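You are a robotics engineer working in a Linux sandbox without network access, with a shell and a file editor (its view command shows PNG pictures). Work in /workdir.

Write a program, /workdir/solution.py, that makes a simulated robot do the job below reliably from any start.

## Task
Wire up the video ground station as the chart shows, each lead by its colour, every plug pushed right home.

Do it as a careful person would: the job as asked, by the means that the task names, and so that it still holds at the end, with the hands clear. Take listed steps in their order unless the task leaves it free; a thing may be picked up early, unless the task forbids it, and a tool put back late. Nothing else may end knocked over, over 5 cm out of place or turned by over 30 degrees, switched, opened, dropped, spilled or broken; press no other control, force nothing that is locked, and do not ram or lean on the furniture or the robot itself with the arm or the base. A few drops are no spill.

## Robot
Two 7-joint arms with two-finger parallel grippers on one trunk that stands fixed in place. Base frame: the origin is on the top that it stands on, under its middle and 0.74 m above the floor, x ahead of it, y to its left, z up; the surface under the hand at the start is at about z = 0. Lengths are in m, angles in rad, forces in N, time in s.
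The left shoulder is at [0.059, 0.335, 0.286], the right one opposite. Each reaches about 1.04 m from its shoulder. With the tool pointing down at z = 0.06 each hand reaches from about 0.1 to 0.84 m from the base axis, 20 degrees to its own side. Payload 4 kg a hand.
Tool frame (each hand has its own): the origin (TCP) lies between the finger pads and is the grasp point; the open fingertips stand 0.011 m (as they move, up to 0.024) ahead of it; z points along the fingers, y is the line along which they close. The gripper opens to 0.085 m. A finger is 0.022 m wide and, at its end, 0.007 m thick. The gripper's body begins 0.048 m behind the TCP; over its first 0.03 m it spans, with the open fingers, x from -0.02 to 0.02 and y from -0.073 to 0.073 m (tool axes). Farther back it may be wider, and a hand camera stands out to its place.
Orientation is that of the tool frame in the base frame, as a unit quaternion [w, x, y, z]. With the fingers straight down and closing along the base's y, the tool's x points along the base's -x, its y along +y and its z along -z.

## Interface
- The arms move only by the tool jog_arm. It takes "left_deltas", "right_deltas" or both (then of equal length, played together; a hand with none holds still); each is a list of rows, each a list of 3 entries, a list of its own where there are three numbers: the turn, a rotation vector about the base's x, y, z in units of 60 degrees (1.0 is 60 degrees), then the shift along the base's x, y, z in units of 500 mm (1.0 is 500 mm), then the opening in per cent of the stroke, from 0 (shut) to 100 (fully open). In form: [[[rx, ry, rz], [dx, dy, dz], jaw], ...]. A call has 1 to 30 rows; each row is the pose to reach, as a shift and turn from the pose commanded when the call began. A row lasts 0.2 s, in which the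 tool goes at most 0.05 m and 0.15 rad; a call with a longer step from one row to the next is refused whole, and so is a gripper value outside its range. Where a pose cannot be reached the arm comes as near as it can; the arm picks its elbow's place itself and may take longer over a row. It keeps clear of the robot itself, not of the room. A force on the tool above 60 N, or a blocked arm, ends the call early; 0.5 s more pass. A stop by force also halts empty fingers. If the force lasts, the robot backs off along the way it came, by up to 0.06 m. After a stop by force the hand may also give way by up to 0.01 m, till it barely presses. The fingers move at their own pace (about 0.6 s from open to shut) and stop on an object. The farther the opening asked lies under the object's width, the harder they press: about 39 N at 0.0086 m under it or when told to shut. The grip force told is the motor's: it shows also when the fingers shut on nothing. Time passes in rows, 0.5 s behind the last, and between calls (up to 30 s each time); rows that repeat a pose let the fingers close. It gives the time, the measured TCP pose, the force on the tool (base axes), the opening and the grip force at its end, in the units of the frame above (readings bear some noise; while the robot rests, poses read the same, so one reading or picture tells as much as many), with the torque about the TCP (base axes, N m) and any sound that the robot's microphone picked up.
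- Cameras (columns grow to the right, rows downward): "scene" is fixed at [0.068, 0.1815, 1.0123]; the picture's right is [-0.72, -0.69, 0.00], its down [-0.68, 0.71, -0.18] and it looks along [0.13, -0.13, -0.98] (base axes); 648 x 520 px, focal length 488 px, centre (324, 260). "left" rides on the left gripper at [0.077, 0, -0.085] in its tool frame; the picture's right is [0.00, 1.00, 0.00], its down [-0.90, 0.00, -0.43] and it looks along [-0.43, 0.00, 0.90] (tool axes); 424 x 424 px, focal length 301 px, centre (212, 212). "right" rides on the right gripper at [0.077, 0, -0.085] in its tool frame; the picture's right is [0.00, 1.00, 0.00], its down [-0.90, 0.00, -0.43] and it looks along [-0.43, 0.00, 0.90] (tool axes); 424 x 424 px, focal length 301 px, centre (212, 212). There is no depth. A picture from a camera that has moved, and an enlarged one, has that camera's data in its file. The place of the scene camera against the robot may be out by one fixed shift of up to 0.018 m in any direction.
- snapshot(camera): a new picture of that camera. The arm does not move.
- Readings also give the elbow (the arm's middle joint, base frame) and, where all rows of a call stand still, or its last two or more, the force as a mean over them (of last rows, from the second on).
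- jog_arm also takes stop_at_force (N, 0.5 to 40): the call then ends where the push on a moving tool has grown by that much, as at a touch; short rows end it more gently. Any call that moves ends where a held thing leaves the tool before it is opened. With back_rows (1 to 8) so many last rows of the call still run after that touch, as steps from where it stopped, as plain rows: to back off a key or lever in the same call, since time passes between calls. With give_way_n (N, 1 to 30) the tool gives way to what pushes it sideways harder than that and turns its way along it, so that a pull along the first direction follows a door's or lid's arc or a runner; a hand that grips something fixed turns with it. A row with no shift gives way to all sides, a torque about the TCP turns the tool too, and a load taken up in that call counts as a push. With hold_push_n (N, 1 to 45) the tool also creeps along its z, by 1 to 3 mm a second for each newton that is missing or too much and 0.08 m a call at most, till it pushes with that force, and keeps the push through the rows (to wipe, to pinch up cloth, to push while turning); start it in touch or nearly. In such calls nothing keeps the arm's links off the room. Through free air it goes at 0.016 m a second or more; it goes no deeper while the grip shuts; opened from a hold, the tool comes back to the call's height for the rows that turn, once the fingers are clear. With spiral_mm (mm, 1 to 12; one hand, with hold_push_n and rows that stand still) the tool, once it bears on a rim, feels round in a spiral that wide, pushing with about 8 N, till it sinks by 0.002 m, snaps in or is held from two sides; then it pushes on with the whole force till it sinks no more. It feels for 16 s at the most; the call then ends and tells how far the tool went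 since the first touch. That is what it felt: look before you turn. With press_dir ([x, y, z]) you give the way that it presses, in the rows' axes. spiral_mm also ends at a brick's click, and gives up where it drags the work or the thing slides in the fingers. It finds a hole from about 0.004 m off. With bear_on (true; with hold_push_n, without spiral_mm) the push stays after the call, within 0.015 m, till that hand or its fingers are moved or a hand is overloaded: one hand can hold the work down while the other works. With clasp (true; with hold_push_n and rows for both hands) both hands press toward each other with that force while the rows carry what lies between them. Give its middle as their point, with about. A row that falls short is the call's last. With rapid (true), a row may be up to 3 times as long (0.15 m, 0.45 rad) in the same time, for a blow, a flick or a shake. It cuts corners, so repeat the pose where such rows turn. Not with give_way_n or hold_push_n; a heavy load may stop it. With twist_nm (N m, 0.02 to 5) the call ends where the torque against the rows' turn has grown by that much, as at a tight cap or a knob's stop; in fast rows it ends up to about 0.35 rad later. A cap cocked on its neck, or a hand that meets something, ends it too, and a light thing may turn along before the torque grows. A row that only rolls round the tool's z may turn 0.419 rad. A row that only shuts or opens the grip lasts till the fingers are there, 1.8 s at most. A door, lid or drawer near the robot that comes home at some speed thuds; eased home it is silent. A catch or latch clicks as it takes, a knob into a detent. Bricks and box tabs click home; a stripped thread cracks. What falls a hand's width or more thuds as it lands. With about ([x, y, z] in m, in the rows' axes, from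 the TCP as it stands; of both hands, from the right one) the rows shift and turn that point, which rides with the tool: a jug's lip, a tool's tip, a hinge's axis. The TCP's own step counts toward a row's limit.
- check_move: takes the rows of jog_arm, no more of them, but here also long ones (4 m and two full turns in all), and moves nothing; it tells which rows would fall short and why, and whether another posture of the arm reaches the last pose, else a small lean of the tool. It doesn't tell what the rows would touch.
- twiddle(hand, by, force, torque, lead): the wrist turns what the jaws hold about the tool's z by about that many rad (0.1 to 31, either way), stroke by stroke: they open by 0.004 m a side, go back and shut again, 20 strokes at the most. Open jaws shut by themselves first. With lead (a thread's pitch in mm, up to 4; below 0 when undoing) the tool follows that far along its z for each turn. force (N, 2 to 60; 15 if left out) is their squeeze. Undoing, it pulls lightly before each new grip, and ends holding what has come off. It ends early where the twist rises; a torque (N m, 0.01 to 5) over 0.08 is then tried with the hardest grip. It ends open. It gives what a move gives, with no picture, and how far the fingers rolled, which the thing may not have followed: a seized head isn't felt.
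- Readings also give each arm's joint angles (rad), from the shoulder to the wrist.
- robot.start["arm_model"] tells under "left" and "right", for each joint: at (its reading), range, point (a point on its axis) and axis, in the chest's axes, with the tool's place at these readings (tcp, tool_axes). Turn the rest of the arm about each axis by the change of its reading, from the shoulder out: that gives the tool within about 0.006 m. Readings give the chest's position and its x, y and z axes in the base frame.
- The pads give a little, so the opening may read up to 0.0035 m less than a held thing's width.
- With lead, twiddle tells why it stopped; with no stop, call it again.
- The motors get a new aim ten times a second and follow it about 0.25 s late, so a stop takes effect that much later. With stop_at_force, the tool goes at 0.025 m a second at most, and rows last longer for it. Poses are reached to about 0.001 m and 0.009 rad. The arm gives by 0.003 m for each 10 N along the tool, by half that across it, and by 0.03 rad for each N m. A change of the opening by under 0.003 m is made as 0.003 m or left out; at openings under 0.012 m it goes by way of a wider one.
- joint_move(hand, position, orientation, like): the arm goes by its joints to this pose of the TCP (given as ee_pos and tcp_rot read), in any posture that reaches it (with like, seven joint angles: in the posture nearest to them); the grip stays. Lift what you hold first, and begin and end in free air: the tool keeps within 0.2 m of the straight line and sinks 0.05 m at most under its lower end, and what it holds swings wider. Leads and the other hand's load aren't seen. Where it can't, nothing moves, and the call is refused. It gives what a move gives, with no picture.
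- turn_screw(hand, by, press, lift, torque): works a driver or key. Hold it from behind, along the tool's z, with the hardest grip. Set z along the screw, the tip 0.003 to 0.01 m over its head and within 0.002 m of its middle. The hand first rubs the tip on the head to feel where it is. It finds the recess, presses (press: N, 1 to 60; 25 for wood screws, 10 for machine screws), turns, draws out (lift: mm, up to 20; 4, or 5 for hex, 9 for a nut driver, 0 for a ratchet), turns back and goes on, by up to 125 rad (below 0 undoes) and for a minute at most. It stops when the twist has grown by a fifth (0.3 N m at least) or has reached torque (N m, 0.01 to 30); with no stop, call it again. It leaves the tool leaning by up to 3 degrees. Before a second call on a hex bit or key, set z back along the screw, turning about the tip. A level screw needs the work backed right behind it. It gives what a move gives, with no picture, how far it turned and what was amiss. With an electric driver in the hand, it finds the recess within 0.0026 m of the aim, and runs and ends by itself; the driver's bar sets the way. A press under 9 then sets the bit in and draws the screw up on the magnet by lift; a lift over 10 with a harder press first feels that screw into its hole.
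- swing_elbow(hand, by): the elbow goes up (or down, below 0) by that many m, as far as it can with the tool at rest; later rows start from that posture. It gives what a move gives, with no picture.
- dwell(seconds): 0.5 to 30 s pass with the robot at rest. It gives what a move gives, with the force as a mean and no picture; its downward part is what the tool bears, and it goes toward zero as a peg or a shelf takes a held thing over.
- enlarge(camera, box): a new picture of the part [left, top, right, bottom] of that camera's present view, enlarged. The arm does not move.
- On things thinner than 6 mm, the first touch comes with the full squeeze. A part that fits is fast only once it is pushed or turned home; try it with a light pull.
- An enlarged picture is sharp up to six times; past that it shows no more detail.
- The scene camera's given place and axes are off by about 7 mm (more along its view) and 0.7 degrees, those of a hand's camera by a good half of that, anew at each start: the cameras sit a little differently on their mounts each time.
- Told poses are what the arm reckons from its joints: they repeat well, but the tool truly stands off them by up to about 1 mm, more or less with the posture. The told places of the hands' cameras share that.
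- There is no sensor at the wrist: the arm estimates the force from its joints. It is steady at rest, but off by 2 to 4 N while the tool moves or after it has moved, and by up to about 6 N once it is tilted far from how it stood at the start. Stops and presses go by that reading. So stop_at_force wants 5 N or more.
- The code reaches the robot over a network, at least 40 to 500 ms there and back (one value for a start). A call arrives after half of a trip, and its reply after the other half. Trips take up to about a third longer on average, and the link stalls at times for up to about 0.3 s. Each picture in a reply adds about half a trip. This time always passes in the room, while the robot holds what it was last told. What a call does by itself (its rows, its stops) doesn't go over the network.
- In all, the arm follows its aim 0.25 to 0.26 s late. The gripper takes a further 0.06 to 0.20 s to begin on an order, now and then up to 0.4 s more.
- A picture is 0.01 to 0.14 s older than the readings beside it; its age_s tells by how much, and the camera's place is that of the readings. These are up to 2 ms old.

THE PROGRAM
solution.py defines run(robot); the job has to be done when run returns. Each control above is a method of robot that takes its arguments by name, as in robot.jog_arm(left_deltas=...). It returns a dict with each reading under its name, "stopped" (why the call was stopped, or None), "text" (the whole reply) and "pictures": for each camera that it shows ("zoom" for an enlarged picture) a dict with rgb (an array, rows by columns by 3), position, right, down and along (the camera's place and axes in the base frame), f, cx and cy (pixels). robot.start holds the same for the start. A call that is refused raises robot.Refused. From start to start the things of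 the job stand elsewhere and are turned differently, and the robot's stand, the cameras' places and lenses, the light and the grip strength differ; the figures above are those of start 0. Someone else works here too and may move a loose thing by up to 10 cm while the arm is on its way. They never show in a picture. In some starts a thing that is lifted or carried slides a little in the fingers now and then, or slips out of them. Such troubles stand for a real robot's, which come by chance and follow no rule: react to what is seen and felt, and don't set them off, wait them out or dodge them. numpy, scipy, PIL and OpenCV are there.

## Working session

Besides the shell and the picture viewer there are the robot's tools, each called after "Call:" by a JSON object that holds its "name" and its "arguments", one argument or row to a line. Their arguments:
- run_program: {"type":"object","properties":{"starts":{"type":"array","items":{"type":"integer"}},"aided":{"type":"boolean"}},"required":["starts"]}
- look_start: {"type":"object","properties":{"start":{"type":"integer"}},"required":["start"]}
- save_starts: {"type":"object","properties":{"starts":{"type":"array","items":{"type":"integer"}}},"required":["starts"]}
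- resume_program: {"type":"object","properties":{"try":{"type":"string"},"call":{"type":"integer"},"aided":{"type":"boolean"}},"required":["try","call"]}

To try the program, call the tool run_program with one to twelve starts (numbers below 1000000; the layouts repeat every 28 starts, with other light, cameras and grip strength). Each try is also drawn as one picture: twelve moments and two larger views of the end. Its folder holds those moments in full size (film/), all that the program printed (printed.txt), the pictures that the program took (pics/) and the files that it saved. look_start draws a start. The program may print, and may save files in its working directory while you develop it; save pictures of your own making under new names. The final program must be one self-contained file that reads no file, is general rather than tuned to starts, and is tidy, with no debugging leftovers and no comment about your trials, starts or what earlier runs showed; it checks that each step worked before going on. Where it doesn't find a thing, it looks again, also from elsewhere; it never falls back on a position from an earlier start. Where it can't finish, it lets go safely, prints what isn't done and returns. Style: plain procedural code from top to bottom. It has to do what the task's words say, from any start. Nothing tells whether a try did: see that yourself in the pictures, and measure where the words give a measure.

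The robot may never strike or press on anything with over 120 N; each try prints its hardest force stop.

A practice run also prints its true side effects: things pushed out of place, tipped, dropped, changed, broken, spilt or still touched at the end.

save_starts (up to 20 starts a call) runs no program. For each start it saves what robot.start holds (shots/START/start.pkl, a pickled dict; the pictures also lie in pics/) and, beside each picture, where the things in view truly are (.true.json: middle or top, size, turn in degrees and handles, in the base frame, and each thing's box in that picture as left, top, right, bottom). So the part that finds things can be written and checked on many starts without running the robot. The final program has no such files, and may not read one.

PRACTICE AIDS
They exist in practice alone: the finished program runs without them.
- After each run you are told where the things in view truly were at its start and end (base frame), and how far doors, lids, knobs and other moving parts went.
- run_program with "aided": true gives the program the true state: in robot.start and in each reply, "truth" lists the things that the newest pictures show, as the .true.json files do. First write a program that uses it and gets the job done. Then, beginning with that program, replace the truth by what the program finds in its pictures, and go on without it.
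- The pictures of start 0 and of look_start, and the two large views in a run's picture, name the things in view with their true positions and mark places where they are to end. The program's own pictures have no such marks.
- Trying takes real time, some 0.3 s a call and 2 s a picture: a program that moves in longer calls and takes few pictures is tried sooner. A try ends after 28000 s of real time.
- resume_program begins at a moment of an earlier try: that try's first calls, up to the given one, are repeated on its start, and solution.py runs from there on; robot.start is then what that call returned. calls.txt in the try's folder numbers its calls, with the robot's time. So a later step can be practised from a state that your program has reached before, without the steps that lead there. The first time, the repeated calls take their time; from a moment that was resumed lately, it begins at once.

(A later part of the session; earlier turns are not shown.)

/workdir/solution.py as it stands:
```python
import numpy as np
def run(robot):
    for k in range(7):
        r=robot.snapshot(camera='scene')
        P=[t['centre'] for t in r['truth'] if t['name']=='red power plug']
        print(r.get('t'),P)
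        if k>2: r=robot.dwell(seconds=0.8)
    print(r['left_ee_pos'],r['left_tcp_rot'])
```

```bash
cd /workdir && bash build.sh && wc -l src/*.py solution.py && cat build.sh && cat src/a_head.py
```

```text
   120 src/a_head.py
   119 src/b_plan.py
   103 src/c_move.py
   180 src/d_cam.py
   149 src/e_plug.py
   149 src/f_find.py
   424 src/g_act.py
    52 src/y_data.py
    43 src/z_dev.py
  1287 solution.py
  2626 total
cd /workdir/src; cat a_head.py b_plan.py c_move.py d_cam.py e_plug.py f_find.py g_act.py z_dev.py > ../solution.py; python -m pyflakes ../solution.py 2>/dev/null || python -m py_compile ../solution.py
"""Wire up the video ground station: ten plugs, each found, picked up and pushed home.

A tool pose is [x, y, z, yaw, tilt, roll] in the base frame. With all angles zero the fingers point
down and the hand camera is on the robot's side; tilt swings the fingertips forward, roll to the left.
The station frame lies on the table under the socket faces, x into the sockets and y to the left.
"""
import itertools

import cv2
import numpy as np
from scipy.optimize import least_squares
from scipy.spatial.transform import Rotation

HANDS = ("left", "right")
UP = np.array([0.0, 0.0, 1.0])

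# The sockets from left to right, and the two that the chart joins with each lead, in the order of work.
SOCKET_NAMES = ("receiver 9 V", "receiver AV OUT", "recorder AV IN", "recorder AV OUT", "recorder 5 V",
                "hub 9 V", "hub 5 V", "hub 12 V", "monitor AV IN", "monitor 12 V")
SOCKETS = np.array([[0.0, y, 0.048] for y in
                    (0.282, 0.238, 0.168, 0.125, 0.082, 0.013, -0.030, -0.073, -0.160, -0.205)])
VIDEO_SOCKETS = (1, 2, 3, 8)
WIRING = {"orange": (9, 7), "green": (8, 3), "white": (6, 4), "red": (5, 0), "yellow": (1, 2)}
CABLE_LENGTHS = {"orange": 0.33, "green": 0.5, "white": 0.29, "red": 0.5, "yellow": 0.28}

# Each lead against the table: the logarithms of red over green, green over blue and (scaled) of the brightness;
# and a mix of red, green and blue in which its edges stand out.
LEAD_TINTS = {"green": (-0.95, 0.25, 0.1), "red": (0.72, -0.19, 0.27), "orange": (0.3, 0.45, 0.33),
              "white": (-0.23, -0.24, 0.4), "yellow": (-0.17, 0.7, 0.33)}
LEAD_CONTRASTS = {"green": (-1, 1, 0), "red": (1, -1, 0), "orange": (1, -0.1, -0.9), "white": (-0.6, 0, 1),
                  "yellow": (0.3, 0.7, -1)}
CONE = (0.0045, 0.003)
SURVEY_PLACES = ((-0.12, 0.03), (-0.09, 0.3), (-0.11, -0.24), (-0.01, 0.36), (-0.22, 0.2), (-0.22, -0.15))

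# Keep-out boxes as x, y and z ranges: round the station in its frame, round the robot in the base frame.
STATION_BOXES = np.array([
    [[0.000, 0.075], [0.211, 0.309], [0.0, 0.086]],     # receiver
    [[0.000, 0.075], [0.056, 0.194], [0.0, 0.086]],     # recorder
    [[0.000, 0.075], [-0.099, 0.039], [0.0, 0.097]],    # hub
    [[0.000, 0.055], [-0.293, -0.117], [0.0, 0.200]],   # monitor
    [[-0.008, 0.085], [-0.315, 0.330], [0.0, 0.014]],   # board
    [[0.040, 0.076], [0.205, 0.311], [0.0, 0.167]],     # antennas
    [[0.130, 0.300], [-0.300, 0.330], [0.0, 0.270]],    # chart
    [[-0.210, 0.300], [-0.800, -0.372], [0.0, 0.055]],  # the work next door
    [[0.280, 1.000], [-2.000, 2.000], [-1.0, 2.000]],   # back wall
    [[-2.000, 2.000], [0.450, 1.000], [-1.0, 2.000]]])  # side wall
SEATED_BOX = np.array([[-0.045, 0.0], [-0.006, 0.006], [-0.006, 0.006]])
ROBOT_BOXES = np.array([
    [[-0.10, 0.07], [-0.06, 0.06], [0.0, 0.11]],        # foot of the mast
    [[-0.06, 0.025], [-0.025, 0.025], [0.0, 1.10]],     # mast
    [[0.00, 0.11], [0.28, 0.385], [0.0, 0.30]],         # arm bases
    [[0.00, 0.11], [-0.385, -0.28], [0.0, 0.30]]])

# The hand as balls (x, y, z, radius) in the tool frame: fingers, knuckles, body, camera and wrist.
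HAND_BALLS = np.array(
    [[x, s * y, z, r] for s in (-1, 1) for x, y, z, r in
     [(0, 0.016, 0.013, 0.009), (0, 0.022, -0.005, 0.013), (0, 0.035, -0.025, 0.017), (0, 0.047, -0.05, 0.02),
      (0, 0.035, -0.075, 0.022), (-0.043, 0.012, -0.093, 0.014), (-0.043, 0.012, -0.11, 0.014),
      (0.082, 0.008, -0.1, 0.022), (0.058, 0.027, -0.15, 0.024)]]
    + [[0, 0, -0.11, 0.039], [0, 0, -0.14, 0.039], [0, 0, -0.18, 0.045], [0, 0, -0.23, 0.047]])
CAMERA_IN_TOOL = np.array([0.077, 0.0, -0.085])
FINGERTIP = 0.0235
OPEN, SHUT = 25, 0
HOME = np.array([0.5, 0.2, -0.3, 1.6, 0.1, 1.35, 2.3])
PARKED = np.array([0.0, 0.0, 0.0, 0.6, 0.0, 1.7, 2.8])


class Trouble(Exception):
    """A step did not work out."""


# ---------------------------------------------------------------- geometry

def turn(axis, angle):
    """Rotation matrices about x, y or z."""
    vector = np.asarray(angle, float)[..., None] * np.eye(3)["xyz".index(axis)]
    return Rotation.from_rotvec(vector.reshape(-1, 3)).as_matrix().reshape(vector.shape[:-1] + (3, 3))


def tool_axes(pose):
    pose = np.asarray(pose)
    return turn("z", pose[..., 3]) @ turn("x", pose[..., 5]) @ turn("y", np.pi - pose[..., 4])


def wrap(angle):
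    return (angle + np.pi) % (2 * np.pi) - np.pi


def moved(pose, shift):
    return np.r_[pose[:3] + shift, pose[3:]]


def to_base(station, points):
    """Station-frame points in the base frame; a station is [x, y, z, yaw]."""
    return np.asarray(points) @ turn("z", station[3]).T + station[:3]


def to_station(station, points):
    return (np.asarray(points) - station[:3]) @ turn("z", station[3])


def box_distance(points, boxes):
    """Distance from each point to the nearest box, negative inside it."""
    outside = np.abs(points[..., None, :] - boxes.mean(2)) - (boxes[..., 1] - boxes[..., 0]) / 2
    return (np.linalg.norm(np.maximum(outside, 0), axis=-1) + np.minimum(outside.max(-1), 0)).min(-1)


def free_space(job, points):
    """Distance from each point to the station with its seated plugs, the room and the robot's stand."""
    boxes = np.concatenate([STATION_BOXES, SOCKETS[list(job["seated"]), :, None] + SEATED_BOX])
    return np.minimum(box_distance(to_station(job["station"], points), boxes), box_distance(points, ROBOT_BOXES))


def aim(target, distance, ahead, yaw, tilt, roll=0.0):
    """The pose whose camera sees the target at this distance, by the angle 'ahead' in front of the tool's z."""
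    angles = np.array([yaw, tilt, roll])
    in_tool = CAMERA_IN_TOOL + distance * np.array([-np.sin(ahead), 0, np.cos(ahead)])
    return np.r_[target - tool_axes(np.r_[0, 0, 0, angles]) @ in_tool, angles]
```

```bash
cd /workdir && cat src/b_plan.py src/c_move.py
```

```text
# ---------------------------------------------------------------- arm model and planning

def forward(job, hand, joints):
    """For rows of joint angles: TCP, tool axes, and a point and the direction of each joint's axis."""
    model = job["model"][hand]
    rotation = np.tile(np.eye(3), (len(joints), 1, 1))
    shift = np.tile(job["chest"], (len(joints), 1))
    points, axes = [], []
    for point, axis, angle in zip(np.array(model["point"]), np.array(model["axis"]), (joints - model["at"]).T):
        points.append(rotation @ point + shift)
        axes.append(rotation @ axis)
        rotation = rotation @ Rotation.from_rotvec(np.outer(angle, axis / np.linalg.norm(axis))).as_matrix()
        shift = points[-1] - rotation @ point
    return (rotation @ model["tcp"] + shift, rotation @ np.transpose(model["tool_axes"]),
            np.stack(points, 1), np.stack(axes, 1))


def step_towards(job, hand, joints, poses):
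    """The smallest change of the joints toward the poses, as the arm's controller makes it, and the error before."""
    tcp, axes, points, directions = forward(job, hand, joints)
    jacobian = np.concatenate([np.cross(directions, tcp[:, None] - points), directions], 2)
    spin = Rotation.from_matrix(tool_axes(poses) @ axes.transpose(0, 2, 1)).as_rotvec()
    error = np.hstack([poses[:, :3] - tcp, spin])
    normal = jacobian.transpose(0, 2, 1) @ jacobian + 1e-5 * np.eye(6)
    change = (jacobian @ np.linalg.solve(normal, error[..., None]))[..., 0]
    change /= np.maximum(1, np.abs(change).max(1, keepdims=True) / 0.4)
    return joints + change, np.linalg.norm(error, axis=1)


def strain(job, hand, joints, leeway=0.0):
    """How near each posture is to a joint limit or an obstacle: 0 is easy, 1 or more is not allowed."""
    tcp, axes, points, _ = forward(job, hand, joints)
    shoulder, elbow, wrist = points[:, 1], points[:, 3], points[:, 5]
    links = [shoulder + (elbow - shoulder) * k for k in (0.4, 0.6, 0.8, 1.0)]
    links += [elbow + (wrist - elbow) * k for k in (0.25, 0.5, 0.75, 1.0)]
    links = np.stack(links, 1)
    balls = tcp[:, None] + HAND_BALLS[:, :3] @ axes.transpose(0, 2, 1)
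    hand_gap = (free_space(job, balls) - HAND_BALLS[:, 3]).min(1) - leeway
    link_gap = free_space(job, links).min(1) - 0.055
    table_gap = (balls[..., 2] - HAND_BALLS[:, 3])[:, HAND_BALLS[:, 2] < 0].min(1)
    limits = np.array(job["model"][hand]["range"])
    margin = np.minimum(joints - limits[:, 0], limits[:, 1] - joints).min(1)
    margin = np.minimum(margin, joints[:, 3] - 0.25)
    return np.max([(0.012 - hand_gap) / 0.01, (0.05 - link_gap) / 0.04, (0.012 - table_gap) / 0.01,
                   (0.3 - margin) / 0.21, np.zeros(len(joints))], 0)


def path_strain(job, hand, joints, paths):
    """The worst strain when the arm, from these postures, follows these paths of poses."""
    worst = np.zeros(len(joints))
    for leg in range(1, paths.shape[1]):
        way = paths[:, leg] - paths[:, leg - 1]
        count = int(max(np.abs(way[:, :3]).max() / 0.025, np.abs(way[:, 3:]).max() / 0.12)) + 1
        for k in range(1, count + 1):
            live = np.flatnonzero(worst < 1)
            if not len(live):
                return worst
            poses = paths[live, leg - 1] + way[live] * k / count
            joints = joints.copy()
            for _ in range(2):
                joints[live], error = step_towards(job, hand, joints[live], poses)
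            worst[live] = np.max([worst[live], strain(job, hand, joints[live]), error > 0.03], 0)
    return worst


def swing_strain(job, hand, start, ends):
    """The worst strain on the straight way in joint space, with the fingers well above the table."""
    worst = np.zeros(len(ends))
    for k in np.linspace(0.05, 0.95, 19):
        joints = start + (ends - start) * k
        low = forward(job, hand, joints)[0][:, 2] < 0.09
        worst = np.max([worst, strain(job, hand, joints, min(0.016, 0.08 * k)), low], 0)
    return worst


def postures(job, hand, poses):
    """Joint angles that reach the poses with the elbow in various places, and the pose that each belongs to."""
    side = 1 if hand == "right" else -1
    leans = np.array([-1.3, -0.8, -0.35, 0.1, 0.6, 1.2])
    which = np.repeat(np.arange(len(poses)), len(leans))
    lean = np.tile(leans, len(poses)) * side
    shoulder = job["chest"] + job["model"][hand]["point"][1]
    wrist = (poses[:, :3] - 0.309 * tool_axes(poses)[..., 2] - shoulder)[which]
    heading = np.arctan2(wrist[:, 1], wrist[:, 0])
    joints = np.tile([0.0, 0.45, 0.0, 1.7, 0.0, 1.0, 0.0], (len(which), 1))
    joints[:, 0], joints[:, 2] = side * (heading + lean), side * lean
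    joints[:, 6] = np.pi + side * (poses[which, 3] - heading)
    for _ in range(16):
        joints, error = step_towards(job, hand, joints, poses[which])
    return wrap(joints[error < 0.002]), which[error < 0.002]


def plan(job, paths, costs, hands=HANDS):
    """The cheapest way to follow one of the paths: (index of the path, hand, postures to swing through)."""
    paths, costs = np.array(paths), np.array(costs, float)
    best, best_cost = None, np.inf
    for batch, hand in itertools.product(np.split(costs.argsort(), range(40, len(costs), 40)), hands):
        if not len(batch) or costs[batch[0]] > best_cost - 0.2:
            break
        joints, which = postures(job, hand, paths[batch, 0])
        roomy = strain(job, hand, joints, 0.018) < 1
        if not roomy.any():
            continue
        joints, which = joints[roomy], batch[which[roomy]]
        worst = np.maximum(strain(job, hand, joints, 0.018), path_strain(job, hand, joints, paths[which]))
        joints, which, worst = joints[worst < 1], which[worst < 1], worst[worst < 1]
        if not len(which):
            continue
        now = job["joints"][hand]
        direct = swing_strain(job, hand, now, joints) < 1
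        by_home = (swing_strain(job, hand, HOME, joints) < 1) & (swing_strain(job, hand, now, HOME[None]) < 1)
        cost = costs[which] + worst ** 2 + 0.03 * np.abs(joints - now).sum(1) + 0.15 * (hand != job["hand"])
        cost += np.where(direct, 0, np.where(by_home, 0.2, np.inf))
        k = cost.argmin()
        if cost[k] < best_cost:
            best, best_cost = (which[k], hand, [joints[k]] if direct[k] else [HOME, joints[k]]), cost[k]
    return best


# ---------------------------------------------------------------- moving

def note(job, reply):
    """Keep the readings of a reply."""
    job["reply"] = reply
    job["doubt"] |= "pop" in str(reply.get("heard"))
    job["joints"] = {hand: np.array(reply[hand + "_joint angles"]) for hand in HANDS}
    return reply


def reading(job, name):
    return np.array(job["reply"][job["hand"] + "_" + name])


def measured(job):
    """The working hand's measured pose, with its yaw taken near the commanded one."""
    axes = Rotation.from_quat(np.roll(reading(job, "tcp_rot"), -1)).as_matrix() @ turn("y", np.pi)
    yaw, roll, pitch = Rotation.from_matrix(axes).as_euler("ZXY")
    return np.r_[reading(job, "ee_pos"), job["pose"][3] + wrap(yaw - job["pose"][3]), -pitch, roll]


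def move(job, *poses, jaw=None, step=0.04, **options):
    """Take the working hand through the poses; returns the last reply, also where a touch ends the move."""
    job["jaw"] = job["jaw"] if jaw is None else jaw
    rows, last = [], job["pose"]
    for pose in poses:
        way = pose - last
        count = int(max(np.linalg.norm(way[:3]) / step, np.abs(way[3:]).sum() / 0.11)) + 1
        rows += [last + way * k / count for k in range(1, count + 1)]
        last = pose
    for first in range(0, len(rows), 26):
        start, part = job["pose"], np.array(rows[first:first + 26])
        spins = Rotation.from_matrix(tool_axes(part) @ tool_axes(start).T).as_rotvec() / np.radians(60)
        deltas = [[spin.tolist(), shift.tolist(), job["jaw"]] for spin, shift in zip(spins, (part - start)[:, :3] / 0.5)]
        reply = note(job, job["robot"].jog_arm(**{job["hand"] + "_deltas": deltas}, **options))
        job["pose"] = part[-1]
        if reply["stopped"]:
            job["pose"] = measured(job)
            break
    return reply


def travel(job, *poses, **options):
    """A move through free air, which has to arrive."""
    reply = move(job, *poses, **options)
    job["pose"] = measured(job)
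    if reply["stopped"] or np.linalg.norm(job["pose"][:3] - poses[-1][:3]) > 0.02:
        raise Trouble(reply["stopped"] or "the hand fell short of its goal")


def settle(job, pose):
    """Travel to the pose, and make up for what the arm lacks there."""
    for _ in range(3):
        travel(job, pose, step=0.015)
        if np.abs((job["pose"] - pose) * [1, 1, 1, 0.08, 0.08, 0.05]).max() < 0.0006:
            break


def swing(job, goal):
    """Take the working arm to a posture along a straight line in joint space."""
    hand = job["hand"]
    start = job["joints"][hand]
    count = int(np.abs(goal - start)[:6].max() / 1.0) + 1
    for k in range(1, count + 1):
        joints = start + (goal - start) * k / count
        tcp, axes, _, _ = forward(job, hand, joints[None])
        quaternion = np.roll(Rotation.from_matrix(axes[0]).as_quat(), 1)
        reply = note(job, job["robot"].joint_move(hand=hand, position=tcp[0].tolist(),
                                                  orientation=quaternion.tolist(), like=joints.tolist()))
        job["pose"] = measured(job)
        if reply["stopped"]:
            raise Trouble(reply["stopped"])


def park(job):
    """Fold the working arm up, out of the other's way."""
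    hand = job["hand"]
    now = job["joints"][hand]
    goal = PARKED.copy()
    goal[6] = np.round(now[6] / PARKED[6]) * PARKED[6]
    if swing_strain(job, hand, now, goal[None])[0] >= 1:
        swing(job, HOME)
        goal = PARKED
    swing(job, goal)


def begin_path(job, paths, costs, hands=HANDS):
    """Bring a hand to the first pose of the best path that it can follow; returns that path's index, or None."""
    found = plan(job, paths, costs, hands)
    if found is None:
        return None
    index, hand, stops = found
    if hand != job["hand"]:
        park(job)
        job["hand"] = hand
    for joints in stops:
        swing(job, joints)
    job["pose"] = np.array(paths[index][0])
    job["pose"] = measured(job)
    job["station"] = job["stations"].get(hand, job["station"])
    return index
```

```bash
cd /workdir && cat src/g_act.py
```

```text
# ---------------------------------------------------------------- poses and paths
# A hold is (the plug's centre in the tool frame, the tool's tilt against the plug).

def pinch_pose(point, yaw, tilt, clearance):
    """The pose with the fingertips at the point, but their lowest corner no nearer to the table than the clearance."""
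    angles = np.array([yaw, tilt, 0.0])
    tip = np.r_[point[:2], max(point[2], clearance + 0.011 * abs(np.sin(tilt)))]
    return np.r_[tip - FINGERTIP * tool_axes(np.r_[0, 0, 0, angles])[:, 2], angles]


def grip_pose(plug, tilt, along, rise, flip=0.0):
    """The pose that takes the plug by its sides, with the fingertips so far along it and above its underside."""
    yaw, pitch = heading(plug)
    tip = on_plug(plug, [along, 0, 0]) + (rise - 0.006 + 0.011 * abs(np.sin(tilt))) * UP
    return pinch_pose(tip, yaw + flip, tilt + pitch * np.cos(flip), 0.0012)


def hold_of(plug, pose):
    return (plug[0] - pose[:3]) @ tool_axes(pose), pose[4] - heading(plug)[1]


def held_plug(hold, pose):
    axes = tool_axes(pose)
    return pose[:3] + axes @ hold[0], axes @ turn("y", hold[1] - np.pi)


def holding(job, hold, centre, roll, yaw=0.0):
    """The pose that holds the plug level, with its centre and yaw given in the station frame."""
    angles = np.array([job["station"][3] + yaw, hold[1], roll])
    return np.r_[to_base(job["station"], centre) - tool_axes(np.r_[0, 0, 0, angles]) @ hold[0], angles]


def backed(pose, distance):
    return moved(pose, -distance * tool_axes(pose)[:, 2])


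def raised(job, pose, inward):
    """A pose from which the arm can swing: above this one, and by the share 'inward' nearer to the table's middle."""
    place = to_station(job["station"], pose[:3])
    place = place + inward * ([-0.13, 0.03, 0.0] - place) * [1, 0.4, 0]
    return np.r_[to_base(job["station"], np.r_[place[:2], 0.15]), pose[3:]]


def plugging_paths(job, plug, cables, index):
    """Ways from above the plug, by a grip and the lane in front of the station, into the socket and away.
    Gives the paths, their costs and their grips."""
    paths, costs, grips = [], [], []
    x, y, _ = to_station(job["station"], plug[0])
    socket, yaw = SOCKETS[index], wrap(heading(plug)[0] - job["station"][3])
    for tilt in (0.2, 0.42, 0.08, 0.58):
        options = [(tilt, -0.004, 0.0012), (tilt, -0.008, 0.0012), (tilt, -0.004, 0.0042)][:3 if tilt < 0.5 else 2]
        crowds = np.array([clutter(cables, grip_pose(plug, *option)) for option in options])
        grip_costs = np.where(crowds > 22, np.inf, 0.04 * crowds + [0, 0.35, 0.45][:len(options)])
        dbg(job, 'clutter', tilt, crowds) if crowds.any() else None
        if np.isinf(grip_costs).all():
            continue
        option = options[grip_costs.argmin()]
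        grip = grip_pose(plug, *option)
        hold = hold_of(plug, grip)
        for spin, roll, (lane, inward) in itertools.product({yaw, yaw - 2 * np.pi * np.sign(yaw) * (abs(yaw) > 1.8)},
                                                            (0.0, 0.25, -0.25, 0.5, -0.5), ((-0.13, 0.2), (-0.08, 0.9))):
            grip = np.r_[grip[:3], job["station"][3] + spin, grip[4:]]
            via = holding(job, hold, [np.clip(x, -0.16, lane), y + 0.35 * (socket[1] - y), 0.075], 0.4 * roll, 0.6 * spin)
            front = holding(job, hold, [lane, socket[1], 0.075], roll)
            near, home = (holding(job, hold, socket + [depth, 0, 0], roll) for depth in (-0.044, -0.014))
            hover, away = backed(grip, 0.05), backed(home, 0.04)
            paths.append([raised(job, hover, inward), hover, grip, hover, via, front, near, home, away, raised(job, away, 0.8)])
            costs.append(grip_costs.min() + abs(tilt - 0.2) + 0.1 * abs(spin) + 0.8 * abs(roll) + 2 * lane)
            grips.append(option)
    return paths, costs, grips


def hoisting_paths(job, colour, plug, path, landing):
    """Variants of a plugging path that lift the whole lead clear, with the hand turned in many ways, and lay its
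    other plug down at the landing place with the pin to the station. Gives the paths and their costs."""
    centre, level = hold_of(plug, path[2])
    start = np.clip(to_station(job["station"], plug[0]), [-0.17, -0.27, 0], [-0.11, 0.31, 0])

    def over(place, share, yaw, tilt, roll):
        nose = tilt - level
        height = share * (CABLE_LENGTHS[colour] + 0.04 + 0.045 * np.sin(nose))
        return holding(job, (centre, tilt), place + turn("z", yaw) @ [0.055 * np.cos(nose), 0, height], roll, yaw)

    paths, costs = [], []
    for share in np.minimum(job["dice"].uniform(0.7, 1.4, 600), 1):
        first, second = job["dice"].uniform([[-0.8, 0.1, -0.5], [-0.5, 0.1, -0.5]], [[0.8, 0.7, 0.4], [1.0, 0.7, 0.65]])
        poses = [over(start + 0.03 * UP, share, *first)]
        poses += [over(landing + offset, share, *second) for offset in ([0.025, 0, 0.035], [0.025, 0, 0], [-0.065, 0, -0.08])]
        paths.append(path[:4] + path[:1] + poses + path[5:])
        costs.append(5 * (1 - share) + 0.1 * np.abs([first, second]).sum())
    return paths, costs


def landing_place(job, colour, plug, index):
    """Where to lay a loose lead's other plug, if it would else be dragged through plugged-in leads; or None."""
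    (other,) = set(WIRING[colour]) - {index}
    y, goal = to_station(job["station"], plug[0])[1], SOCKETS[other, 1]
    if other in job["seated"] or all((SOCKETS[k, 1] - y) * (SOCKETS[k, 1] - goal) > 0 for k in job["seated"]):
        return None
    return free_places(job, colour, np.array([-0.11, goal + 0.3 * (SOCKETS[index, 1] - goal), 0]), 0.08)[0]


def handy_place(job, colour, plug, index, wish=None, radius=0.25):
    """A clear place, near the plug unless another is wished, from which a hand could take it to the socket."""
    wish = to_station(job["station"], on_plug(plug, [-0.04, 0, 0])) if wish is None else wish
    for place in free_places(job, colour, wish, radius):
        laid = plug_at(to_base(job["station"], place + [-0.005, 0, 0.006]), job["station"][3])
        if np.linalg.norm(laid[0] - plug[0]) > 0.03 and plan(job, *plugging_paths(job, laid, np.zeros((0, 3)), index)[:2]):
            return place
    return None


# ---------------------------------------------------------------- handling plugs

def close_on(job, grip):
    """Go down to the grip and shut the fingers."""
    settle(job, backed(grip, 0.022))
    move(job, grip, step=0.008, stop_at_force=15)
    dbg(job, 'down', 1000 * (measured(job) - grip), reading(job, 'wrist_force'))
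    if np.linalg.norm(measured(job)[:3] - grip[:3]) > 0.0045:
        raise Trouble("the fingers met something on the way down")
    move(job, job["pose"], jaw=SHUT)
    dbg(job, 'shut', reading(job, 'width'), 1000 * (measured(job) - grip), reading(job, 'wrist_force'))


def take(job, colour, plug, option, path):
    """From above, look at the plug once more and close the fingers on it. Gives the hold."""
    job["retreat"] = [path[1], path[0]]
    travel(job, path[1])
    seen, (share,) = fit_plug([look_closely(job, plug[0], 0.035)], colour, plug, [0.005, 0.005, 0.0002, 0.03, 0.003, 0.1])
    dbg(job, 'hover', round(share, 2), 1000 * (seen[0] - plug[0]) @ plug[1], np.degrees(np.subtract(heading(seen), heading(plug))), truth=seen)
    if share < 0.5:
        raise Trouble("the plug is no longer where it was")
    grip = grip_pose(seen, *option)
    grip[3] = path[2][3] + wrap(grip[3] - path[2][3])
    close_on(job, grip)
    if not 0.0100 < reading(job, "width") < 0.0132:
        raise Trouble("the fingers did not close on the plug alone")
    job["retreat"] = []
    centre, tilt = hold_of(seen, measured(job))
    return centre * [1, 0, 1], tilt


def carry(job, *poses):
    travel(job, *poses, step=0.02)


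def line_up(job, colour, hold, index):
    """Look at the held plug and the socket together. Gives the hold and the socket's place as they are seen."""
    pose = measured(job)
    plug = held_plug(hold, pose)
    view = look_closely(job, on_plug(plug, [0.012, 0, 0]), 0.04)
    fits = [fit_plug([view], colour, (on_plug(plug, [0, 0, rise]), plug[1]), [0.003, 0.001, 0.001, 0.02, 0.15, 0.01], 0.003)
            for rise in (0.0, 0.005, -0.005)]
    seen, (share,) = max(fits, key=lambda fit: fit[1][0] - 10 * np.linalg.norm(fit[0][0] - plug[0]))
    sight = (plug[0] - view["position"]) / np.linalg.norm(plug[0] - view["position"])
    shift = seen[0] - plug[0]
    shift -= sight * (shift @ sight)
    nod = np.arcsin(seen[1][:, 0] @ plug[1][:, 2])
    if share > 0.55:
        hold = hold[0] + shift @ tool_axes(pose), hold[1] - 0.75 * nod * (abs(nod) > 0.06)
    pixel, score = socket_match(view, job["station"], index, 0.005)
    ray = view["axes"] @ np.r_[(pixel - view["centre"]) / view["f"], 1] @ turn("z", job["station"][3])
    eye = to_station(job["station"], view["position"])
    offset = (eye - ray * eye[0] / ray[0] - SOCKETS[index]) @ turn("x", pose[5]) * (score > 0.55)
    dbg(job, 'line_up', round(share, 2), 1000 * shift @ plug[1], round(np.degrees(nod), 1), round(score, 2), 1000 * offset[1:], truth=plug)
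    return hold, SOCKETS[index] + turn("x", pose[5]) @ (offset * [0, 1, 0.5])


def push(job, hold, end):
    """Push the held plug firmly toward the pose. Gives the gap that is left between its body and the socket."""
    reply = move(job, end, step=0.002, stop_at_force=30)
    gap = -to_station(job["station"], on_plug(held_plug(hold, measured(job)), [0.014, 0, 0]))[0]
    dbg(job, 'push', round(1000 * gap, 1), reply.get('heard'), reading(job, 'wrist_force'), reading(job, 'width'))
    return 0.0 if "snap" in str(reply.get("heard")) else gap


def push_home(job, hold, index, socket, roll):
    """Push the plug in: higher or lower where its pin misses the hole, at another slant where it jams."""
    pin = 0.014 if index in VIDEO_SOCKETS else 0.009
    lifts, nods = [0.0, 0.0025, -0.0025], [0.008, 0.048, -0.032, 0.088]
    while lifts and nods:
        centre = socket + turn("x", roll) @ [-0.014 - pin, 0, lifts[0] - (0.014 + pin) * nods[0]]
        start, end = (holding(job, (hold[0], hold[1] + nods[0]), centre + [depth, 0, 0], roll) for depth in (-0.005, pin + 0.016))
        settle(job, start)
        gap = push(job, hold, end)
        if gap < 0.002:
            return
        (lifts if gap > pin - 0.003 else nods).pop(0)
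        travel(job, start, step=0.004)
    raise Trouble("the plug did not go in")


def let_go(job, path):
    """Take the push off a seated plug, open the fingers and draw them back."""
    pose = measured(job)
    move(job, moved(pose, turn("z", job["station"][3]) @ [0.001, 0, 0]), step=0.006)
    dbg(job, 'eased', 1000 * (measured(job) - pose), reading(job, 'wrist_force'))
    move(job, job["pose"], jaw=OPEN)
    dbg(job, 'opened', 1000 * (measured(job) - pose), reading(job, 'wrist_force'))
    travel(job, backed(pose, 0.04), step=0.015)
    travel(job, path[-1])


def plug_in(job, colour, plug, cables, index):
    """Take the plug to the socket and push it home. False if no hand can do that from where the plug lies."""
    paths, costs, grips = plugging_paths(job, plug, cables, index)
    landing = landing_place(job, colour, plug, index)
    if landing is not None:
        low = plan(job, paths, costs)
        if low is None:
            return False
        paths, costs = hoisting_paths(job, colour, plug, paths[low[0]], landing)
        grips = [grips[low[0]]] * len(paths)
    choice = begin_path(job, paths, costs)
    dbg(job, 'plug_in', colour, index, len(paths), choice is not None and (job['hand'], grips[choice], paths[choice][2][3], paths[choice][-1][5]), landing, choice is not None and landing is not None and (paths[choice][6][2:], costs[choice]))
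    if choice is None:
        return False
    path, roll = paths[choice], paths[choice][-1][5]
    hold = take(job, colour, plug, grips[choice], path)
    carry(job, *path[3:-4], holding(job, hold, SOCKETS[index] + [-0.044, 0, 0], roll))
    hold, socket = line_up(job, colour, hold, index)
    push_home(job, hold, index, socket, roll)
    job["seated"][index] = colour
    let_go(job, path)
    return True


def press_again(job, index, plug):
    """Grip a plug that stands proud or askew in its socket, and push it home."""
    colour = job["seated"].pop(index)
    flat = plug_at([0, 0, 0.006], 0.0)
    centre = SOCKETS[index] + [min(to_station(job["station"], plug[0])[0], -0.014), 0, 0]
    holds, paths, costs = [], [], []
    for tilt, roll in itertools.product((0.2, 0.42), (0.0, 0.25, -0.25, 0.5, -0.5)):
        holds.append(hold_of(flat, grip_pose(flat, tilt, -0.004, 0.0012)))
        grip = holding(job, holds[-1], centre, roll)
        top = raised(job, backed(grip, 0.04), 0.8)
        paths.append([top, backed(grip, 0.04), grip, backed(grip, 0.04), top])
        costs.append(tilt + abs(roll) + 3 * abs(np.sin(roll) - plug[1][2, 1]))
    choice = begin_path(job, paths, costs)
    job["seated"][index], job["doubt"] = colour, True
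    if choice is not None:
        path = paths[choice]
        job["retreat"] = path[3:]
        travel(job, path[1])
        close_on(job, path[2])
        if reading(job, "width") < 0.010:
            raise Trouble("the fingers did not close on the plug")
        push(job, holds[choice], holding(job, holds[choice], SOCKETS[index] + [0.002, 0, 0], path[2][5]))
        let_go(job, path)
        job["retreat"] = []


def set_down(job, path):
    """Follow a path that ends: over the place, down, back up, away. The fingers open when they are down."""
    carry(job, *path[:-3])
    move(job, path[-3], step=0.01, stop_at_force=12)
    move(job, job["pose"], jaw=OPEN)
    travel(job, path[-2], step=0.015)
    travel(job, path[-1])


def shift_plug(job, colour, plug, cables, place):
    """Pick the plug up either way round and lay it down at the place. False if no hand can get at it."""
    grips, paths, costs = [], [], []
    yaw = wrap(heading(plug)[0] - job["station"][3])
    for option in itertools.product((0.0, 0.3, -0.3, 0.6), (0.0, 0.01, -0.01), (0.0012,), (0.0, np.pi)):
        grip = grip_pose(plug, *option)
        crowd = clutter(cables, grip)
        if crowd > 12:
            continue
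        grip[3] = wrap(grip[3])
        centre = (plug[0] - grip[:3]) @ tool_axes(grip)
        for share, inward in itertools.product((1.0, 0.5), (0.2, 0.9)):
            angles = np.array([grip[3] - share * yaw, option[0], 0.0])
            down = np.r_[to_base(job["station"], place + 0.007 * UP) - tool_axes(np.r_[0, 0, 0, angles]) @ centre, angles]
            hover, over = backed(grip, 0.06), backed(down, 0.06)
            paths.append([raised(job, hover, inward), hover, grip, hover, over, down, over, raised(job, over, 0.2)])
            costs.append(0.04 * crowd + 0.5 * abs(option[0]) + 30 * abs(option[1]) + 0.4 * abs(yaw) * (1 - share))
            grips.append(option)
    choice = begin_path(job, paths, costs)
    dbg(job, 'shift', colour, place, len(paths), choice is not None and (job['hand'], grips[choice]))
    if choice is None:
        return False
    take(job, colour, plug, grips[choice], paths[choice])
    set_down(job, paths[choice][3:])
    return True


def drag_plug(job, colour, plug, place):
    """Pull the plug to the place by a free stretch of its cable. False if no hand can get at one."""
    x, y, _ = to_station(job["station"], on_plug(plug, [-0.04, 0, 0]))
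    if not any(overlook(job, min(x, -0.06), y * share) for share in (1.0, 0.8, 0.5)):
        return False
    view = look(job)
    track = trace_cable(view, colour, plug)
    taken = (np.max(list(lead_maps(view).values()), 0) > 0.4).astype(np.uint8)
    if len(track) > 1:
        cv2.polylines(taken, [project(view, [point for point, _, _ in track]).astype(np.int32)], False, 0, 6)
    room = np.stack(np.meshgrid(np.arange(-0.013, 0.014, 0.002), np.arange(-0.018, 0.019, 0.002),
                                FINGERTIP - np.array([0.002, 0.012, 0.025, 0.04])), -1).reshape(1, -1, 3)
    target = to_base(job["station"], place)
    way = (target - plug[0]) * [1, 1, 0] / np.linalg.norm((target - plug[0])[:2])
    paths, costs = [], []
    for (point, yaw, length), flip, tilt in itertools.product(track[1:-2:2][:14], (0.0, np.pi), (0.0, 0.35, -0.35)):
        grip = pinch_pose(point * [1, 1, 0], wrap(yaw + flip), tilt, 0.0003)
        crowd = sample(view, taken, grip[:3] + room @ tool_axes(grip).T).mean()
        spin = np.clip(wrap(np.arctan2(way[1], way[0]) - yaw), -0.8, 0.8)
        for share in (1.0, 0.4) if crowd < 0.08 else ():
            down = pinch_pose(target + way * length * share, grip[3] + spin * share, tilt, 0.006)
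            hover, over = backed(grip, 0.05), backed(down, 0.045)
            paths.append([raised(job, hover, 0.6), hover, grip, hover, over, down, over, raised(job, over, 0.2)])
            costs.append(40 * crowd + 6 * length + abs(tilt) - 0.5 * share)
    choice = begin_path(job, paths, costs)
    dbg(job, 'drag', colour, place, len(paths), choice is not None and (job['hand'], paths[choice][2], costs[choice]))
    if choice is None:
        return False
    path = paths[choice]
    job["retreat"] = [path[1], path[0]]
    travel(job, path[1])
    close_on(job, path[2])
    if reading(job, "width") > 0.0045:
        raise Trouble("the fingers did not close on the one cable alone")
    job["retreat"] = []
    set_down(job, path[3:])
    return True


def recover(job, colour):
    """After a mishap, lay down whatever is carried and bring the hand up to where it can swing."""
    pose = job["pose"] = measured(job)
    if job["jaw"] == SHUT and not job["retreat"] and reading(job, "width") > 0.001:
        x, y, _ = to_station(job["station"], pose[:3])
        here = np.array([min(x, -0.08), y, 0.0])
        clear = np.r_[to_base(job["station"], here + max(pose[2], 0.06) * UP), pose[3:]]
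        paths = []
        for place in free_places(job, colour, here, 0.12) + [here]:
            down = pinch_pose(to_base(job["station"], place), pose[3], pose[4], 0.003)
            over = backed(down, 0.06)
            paths.append([pose, clear, over, down, over, raised(job, over, 0.2)])
        joints = np.tile(job["joints"][job["hand"]], (len(paths), 1))
        strains = np.r_[path_strain(job, job["hand"], joints, np.array(paths))[:-1], 0]
        try:
            set_down(job, paths[np.argmax(strains < 1)][1:])
        except Trouble:
            pass
    if job["jaw"] == SHUT:
        move(job, job["pose"], jaw=OPEN)
    if job["pose"][2] < 0.14:
        hover = backed(job["pose"], 0.04)
        move(job, *(job["retreat"] or [hover, raised(job, hover, 0.6)]), step=0.02)
    job["retreat"] = []


# ---------------------------------------------------------------- the job

def empty_sockets(job, colour):
    return [index for index in WIRING[colour] if index not in job["seated"]]


def clear_the_way(job):
    """Lay one end of the red lead aside, where the orange and the green loop will not cover it."""
    found = [plug for _, plug in search(job, "red", 2)[:2]]
    if all(under_loop(job, plug, ["orange", "green"]) for plug in found):
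        for rough in sorted(found, key=lambda plug: plug[0][1]):
            place = handy_place(job, "red", rough, WIRING["red"][0], np.array([-0.22, -0.245, 0]), 0.075)
            plug, cables = measure(job, "red", rough)
            if plug and place is not None and shift_plug(job, "red", plug, cables, place):
                return


def work_on(job, colour):
    """Plug in one end of this lead, or else bring an end to where it can be taken."""
    sockets = empty_sockets(job, colour)
    found = [plug for _, plug in search(job, colour, len(sockets))]
    done = [other for other in WIRING if not empty_sockets(job, other)]
    goal = to_base(job["station"], SOCKETS[sockets[0]])
    found[:len(sockets)] = sorted(found[:len(sockets)], key=lambda plug: under_loop(job, plug, done) + abs(plug[0][1] - goal[1]))
    ends = []
    for rough in found[:4]:
        plug, cables = measure(job, colour, rough)
        if plug and all(np.linalg.norm(plug[0] - other[0]) > 0.01 for other, _ in ends):
            ends.append((plug, cables))
            if any(plug_in(job, colour, plug, cables, index) for index in sockets):
                return
        if len(ends) == len(sockets):
            break
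    ends = ends or [(rough, None) for rough in found[:1]]
    places = [handy_place(job, colour, plug, sockets[0]) for plug, _ in ends]
    places = [np.array([-0.11, 0.5 * SOCKETS[sockets[0], 1], 0]) if place is None else place for place in places]
    if any(cables is not None and shift_plug(job, colour, plug, cables, place) for (plug, cables), place in zip(ends, places)):
        return
    if not any(drag_plug(job, colour, plug, place) for (plug, _), place in zip(ends, places)):
        raise Trouble("no hand can get at the " + colour + " lead")


def run(robot):
    job = new_job(robot)
    set_up(job)
    tries = dict.fromkeys(WIRING, 0)
    for step in range(45):
        waiting = [colour for colour in WIRING if empty_sockets(job, colour)]
        colour = min(waiting or WIRING, key=lambda colour: tries[colour] // 6)
        try:
            if step == 0:
                colour = "red"
                clear_the_way(job)
            elif job["doubt"] or not waiting:
                faults = check_sockets(job)
                for index, plug in faults:
                    press_again(job, index, plug)
                if not faults and len(job["seated"]) == len(SOCKETS):
                    break
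            else:
                tries[colour] += 1
                work_on(job, colour)
        except (Trouble, robot.Refused) as trouble:
            dbg(job, 'TROUBLE', colour, trouble)
            recover(job, colour)
    park(job)
    for colour in WIRING:
        for index in empty_sockets(job, colour):
            print("Not done: the", colour, "lead is not in the socket", SOCKET_NAMES[index])
```

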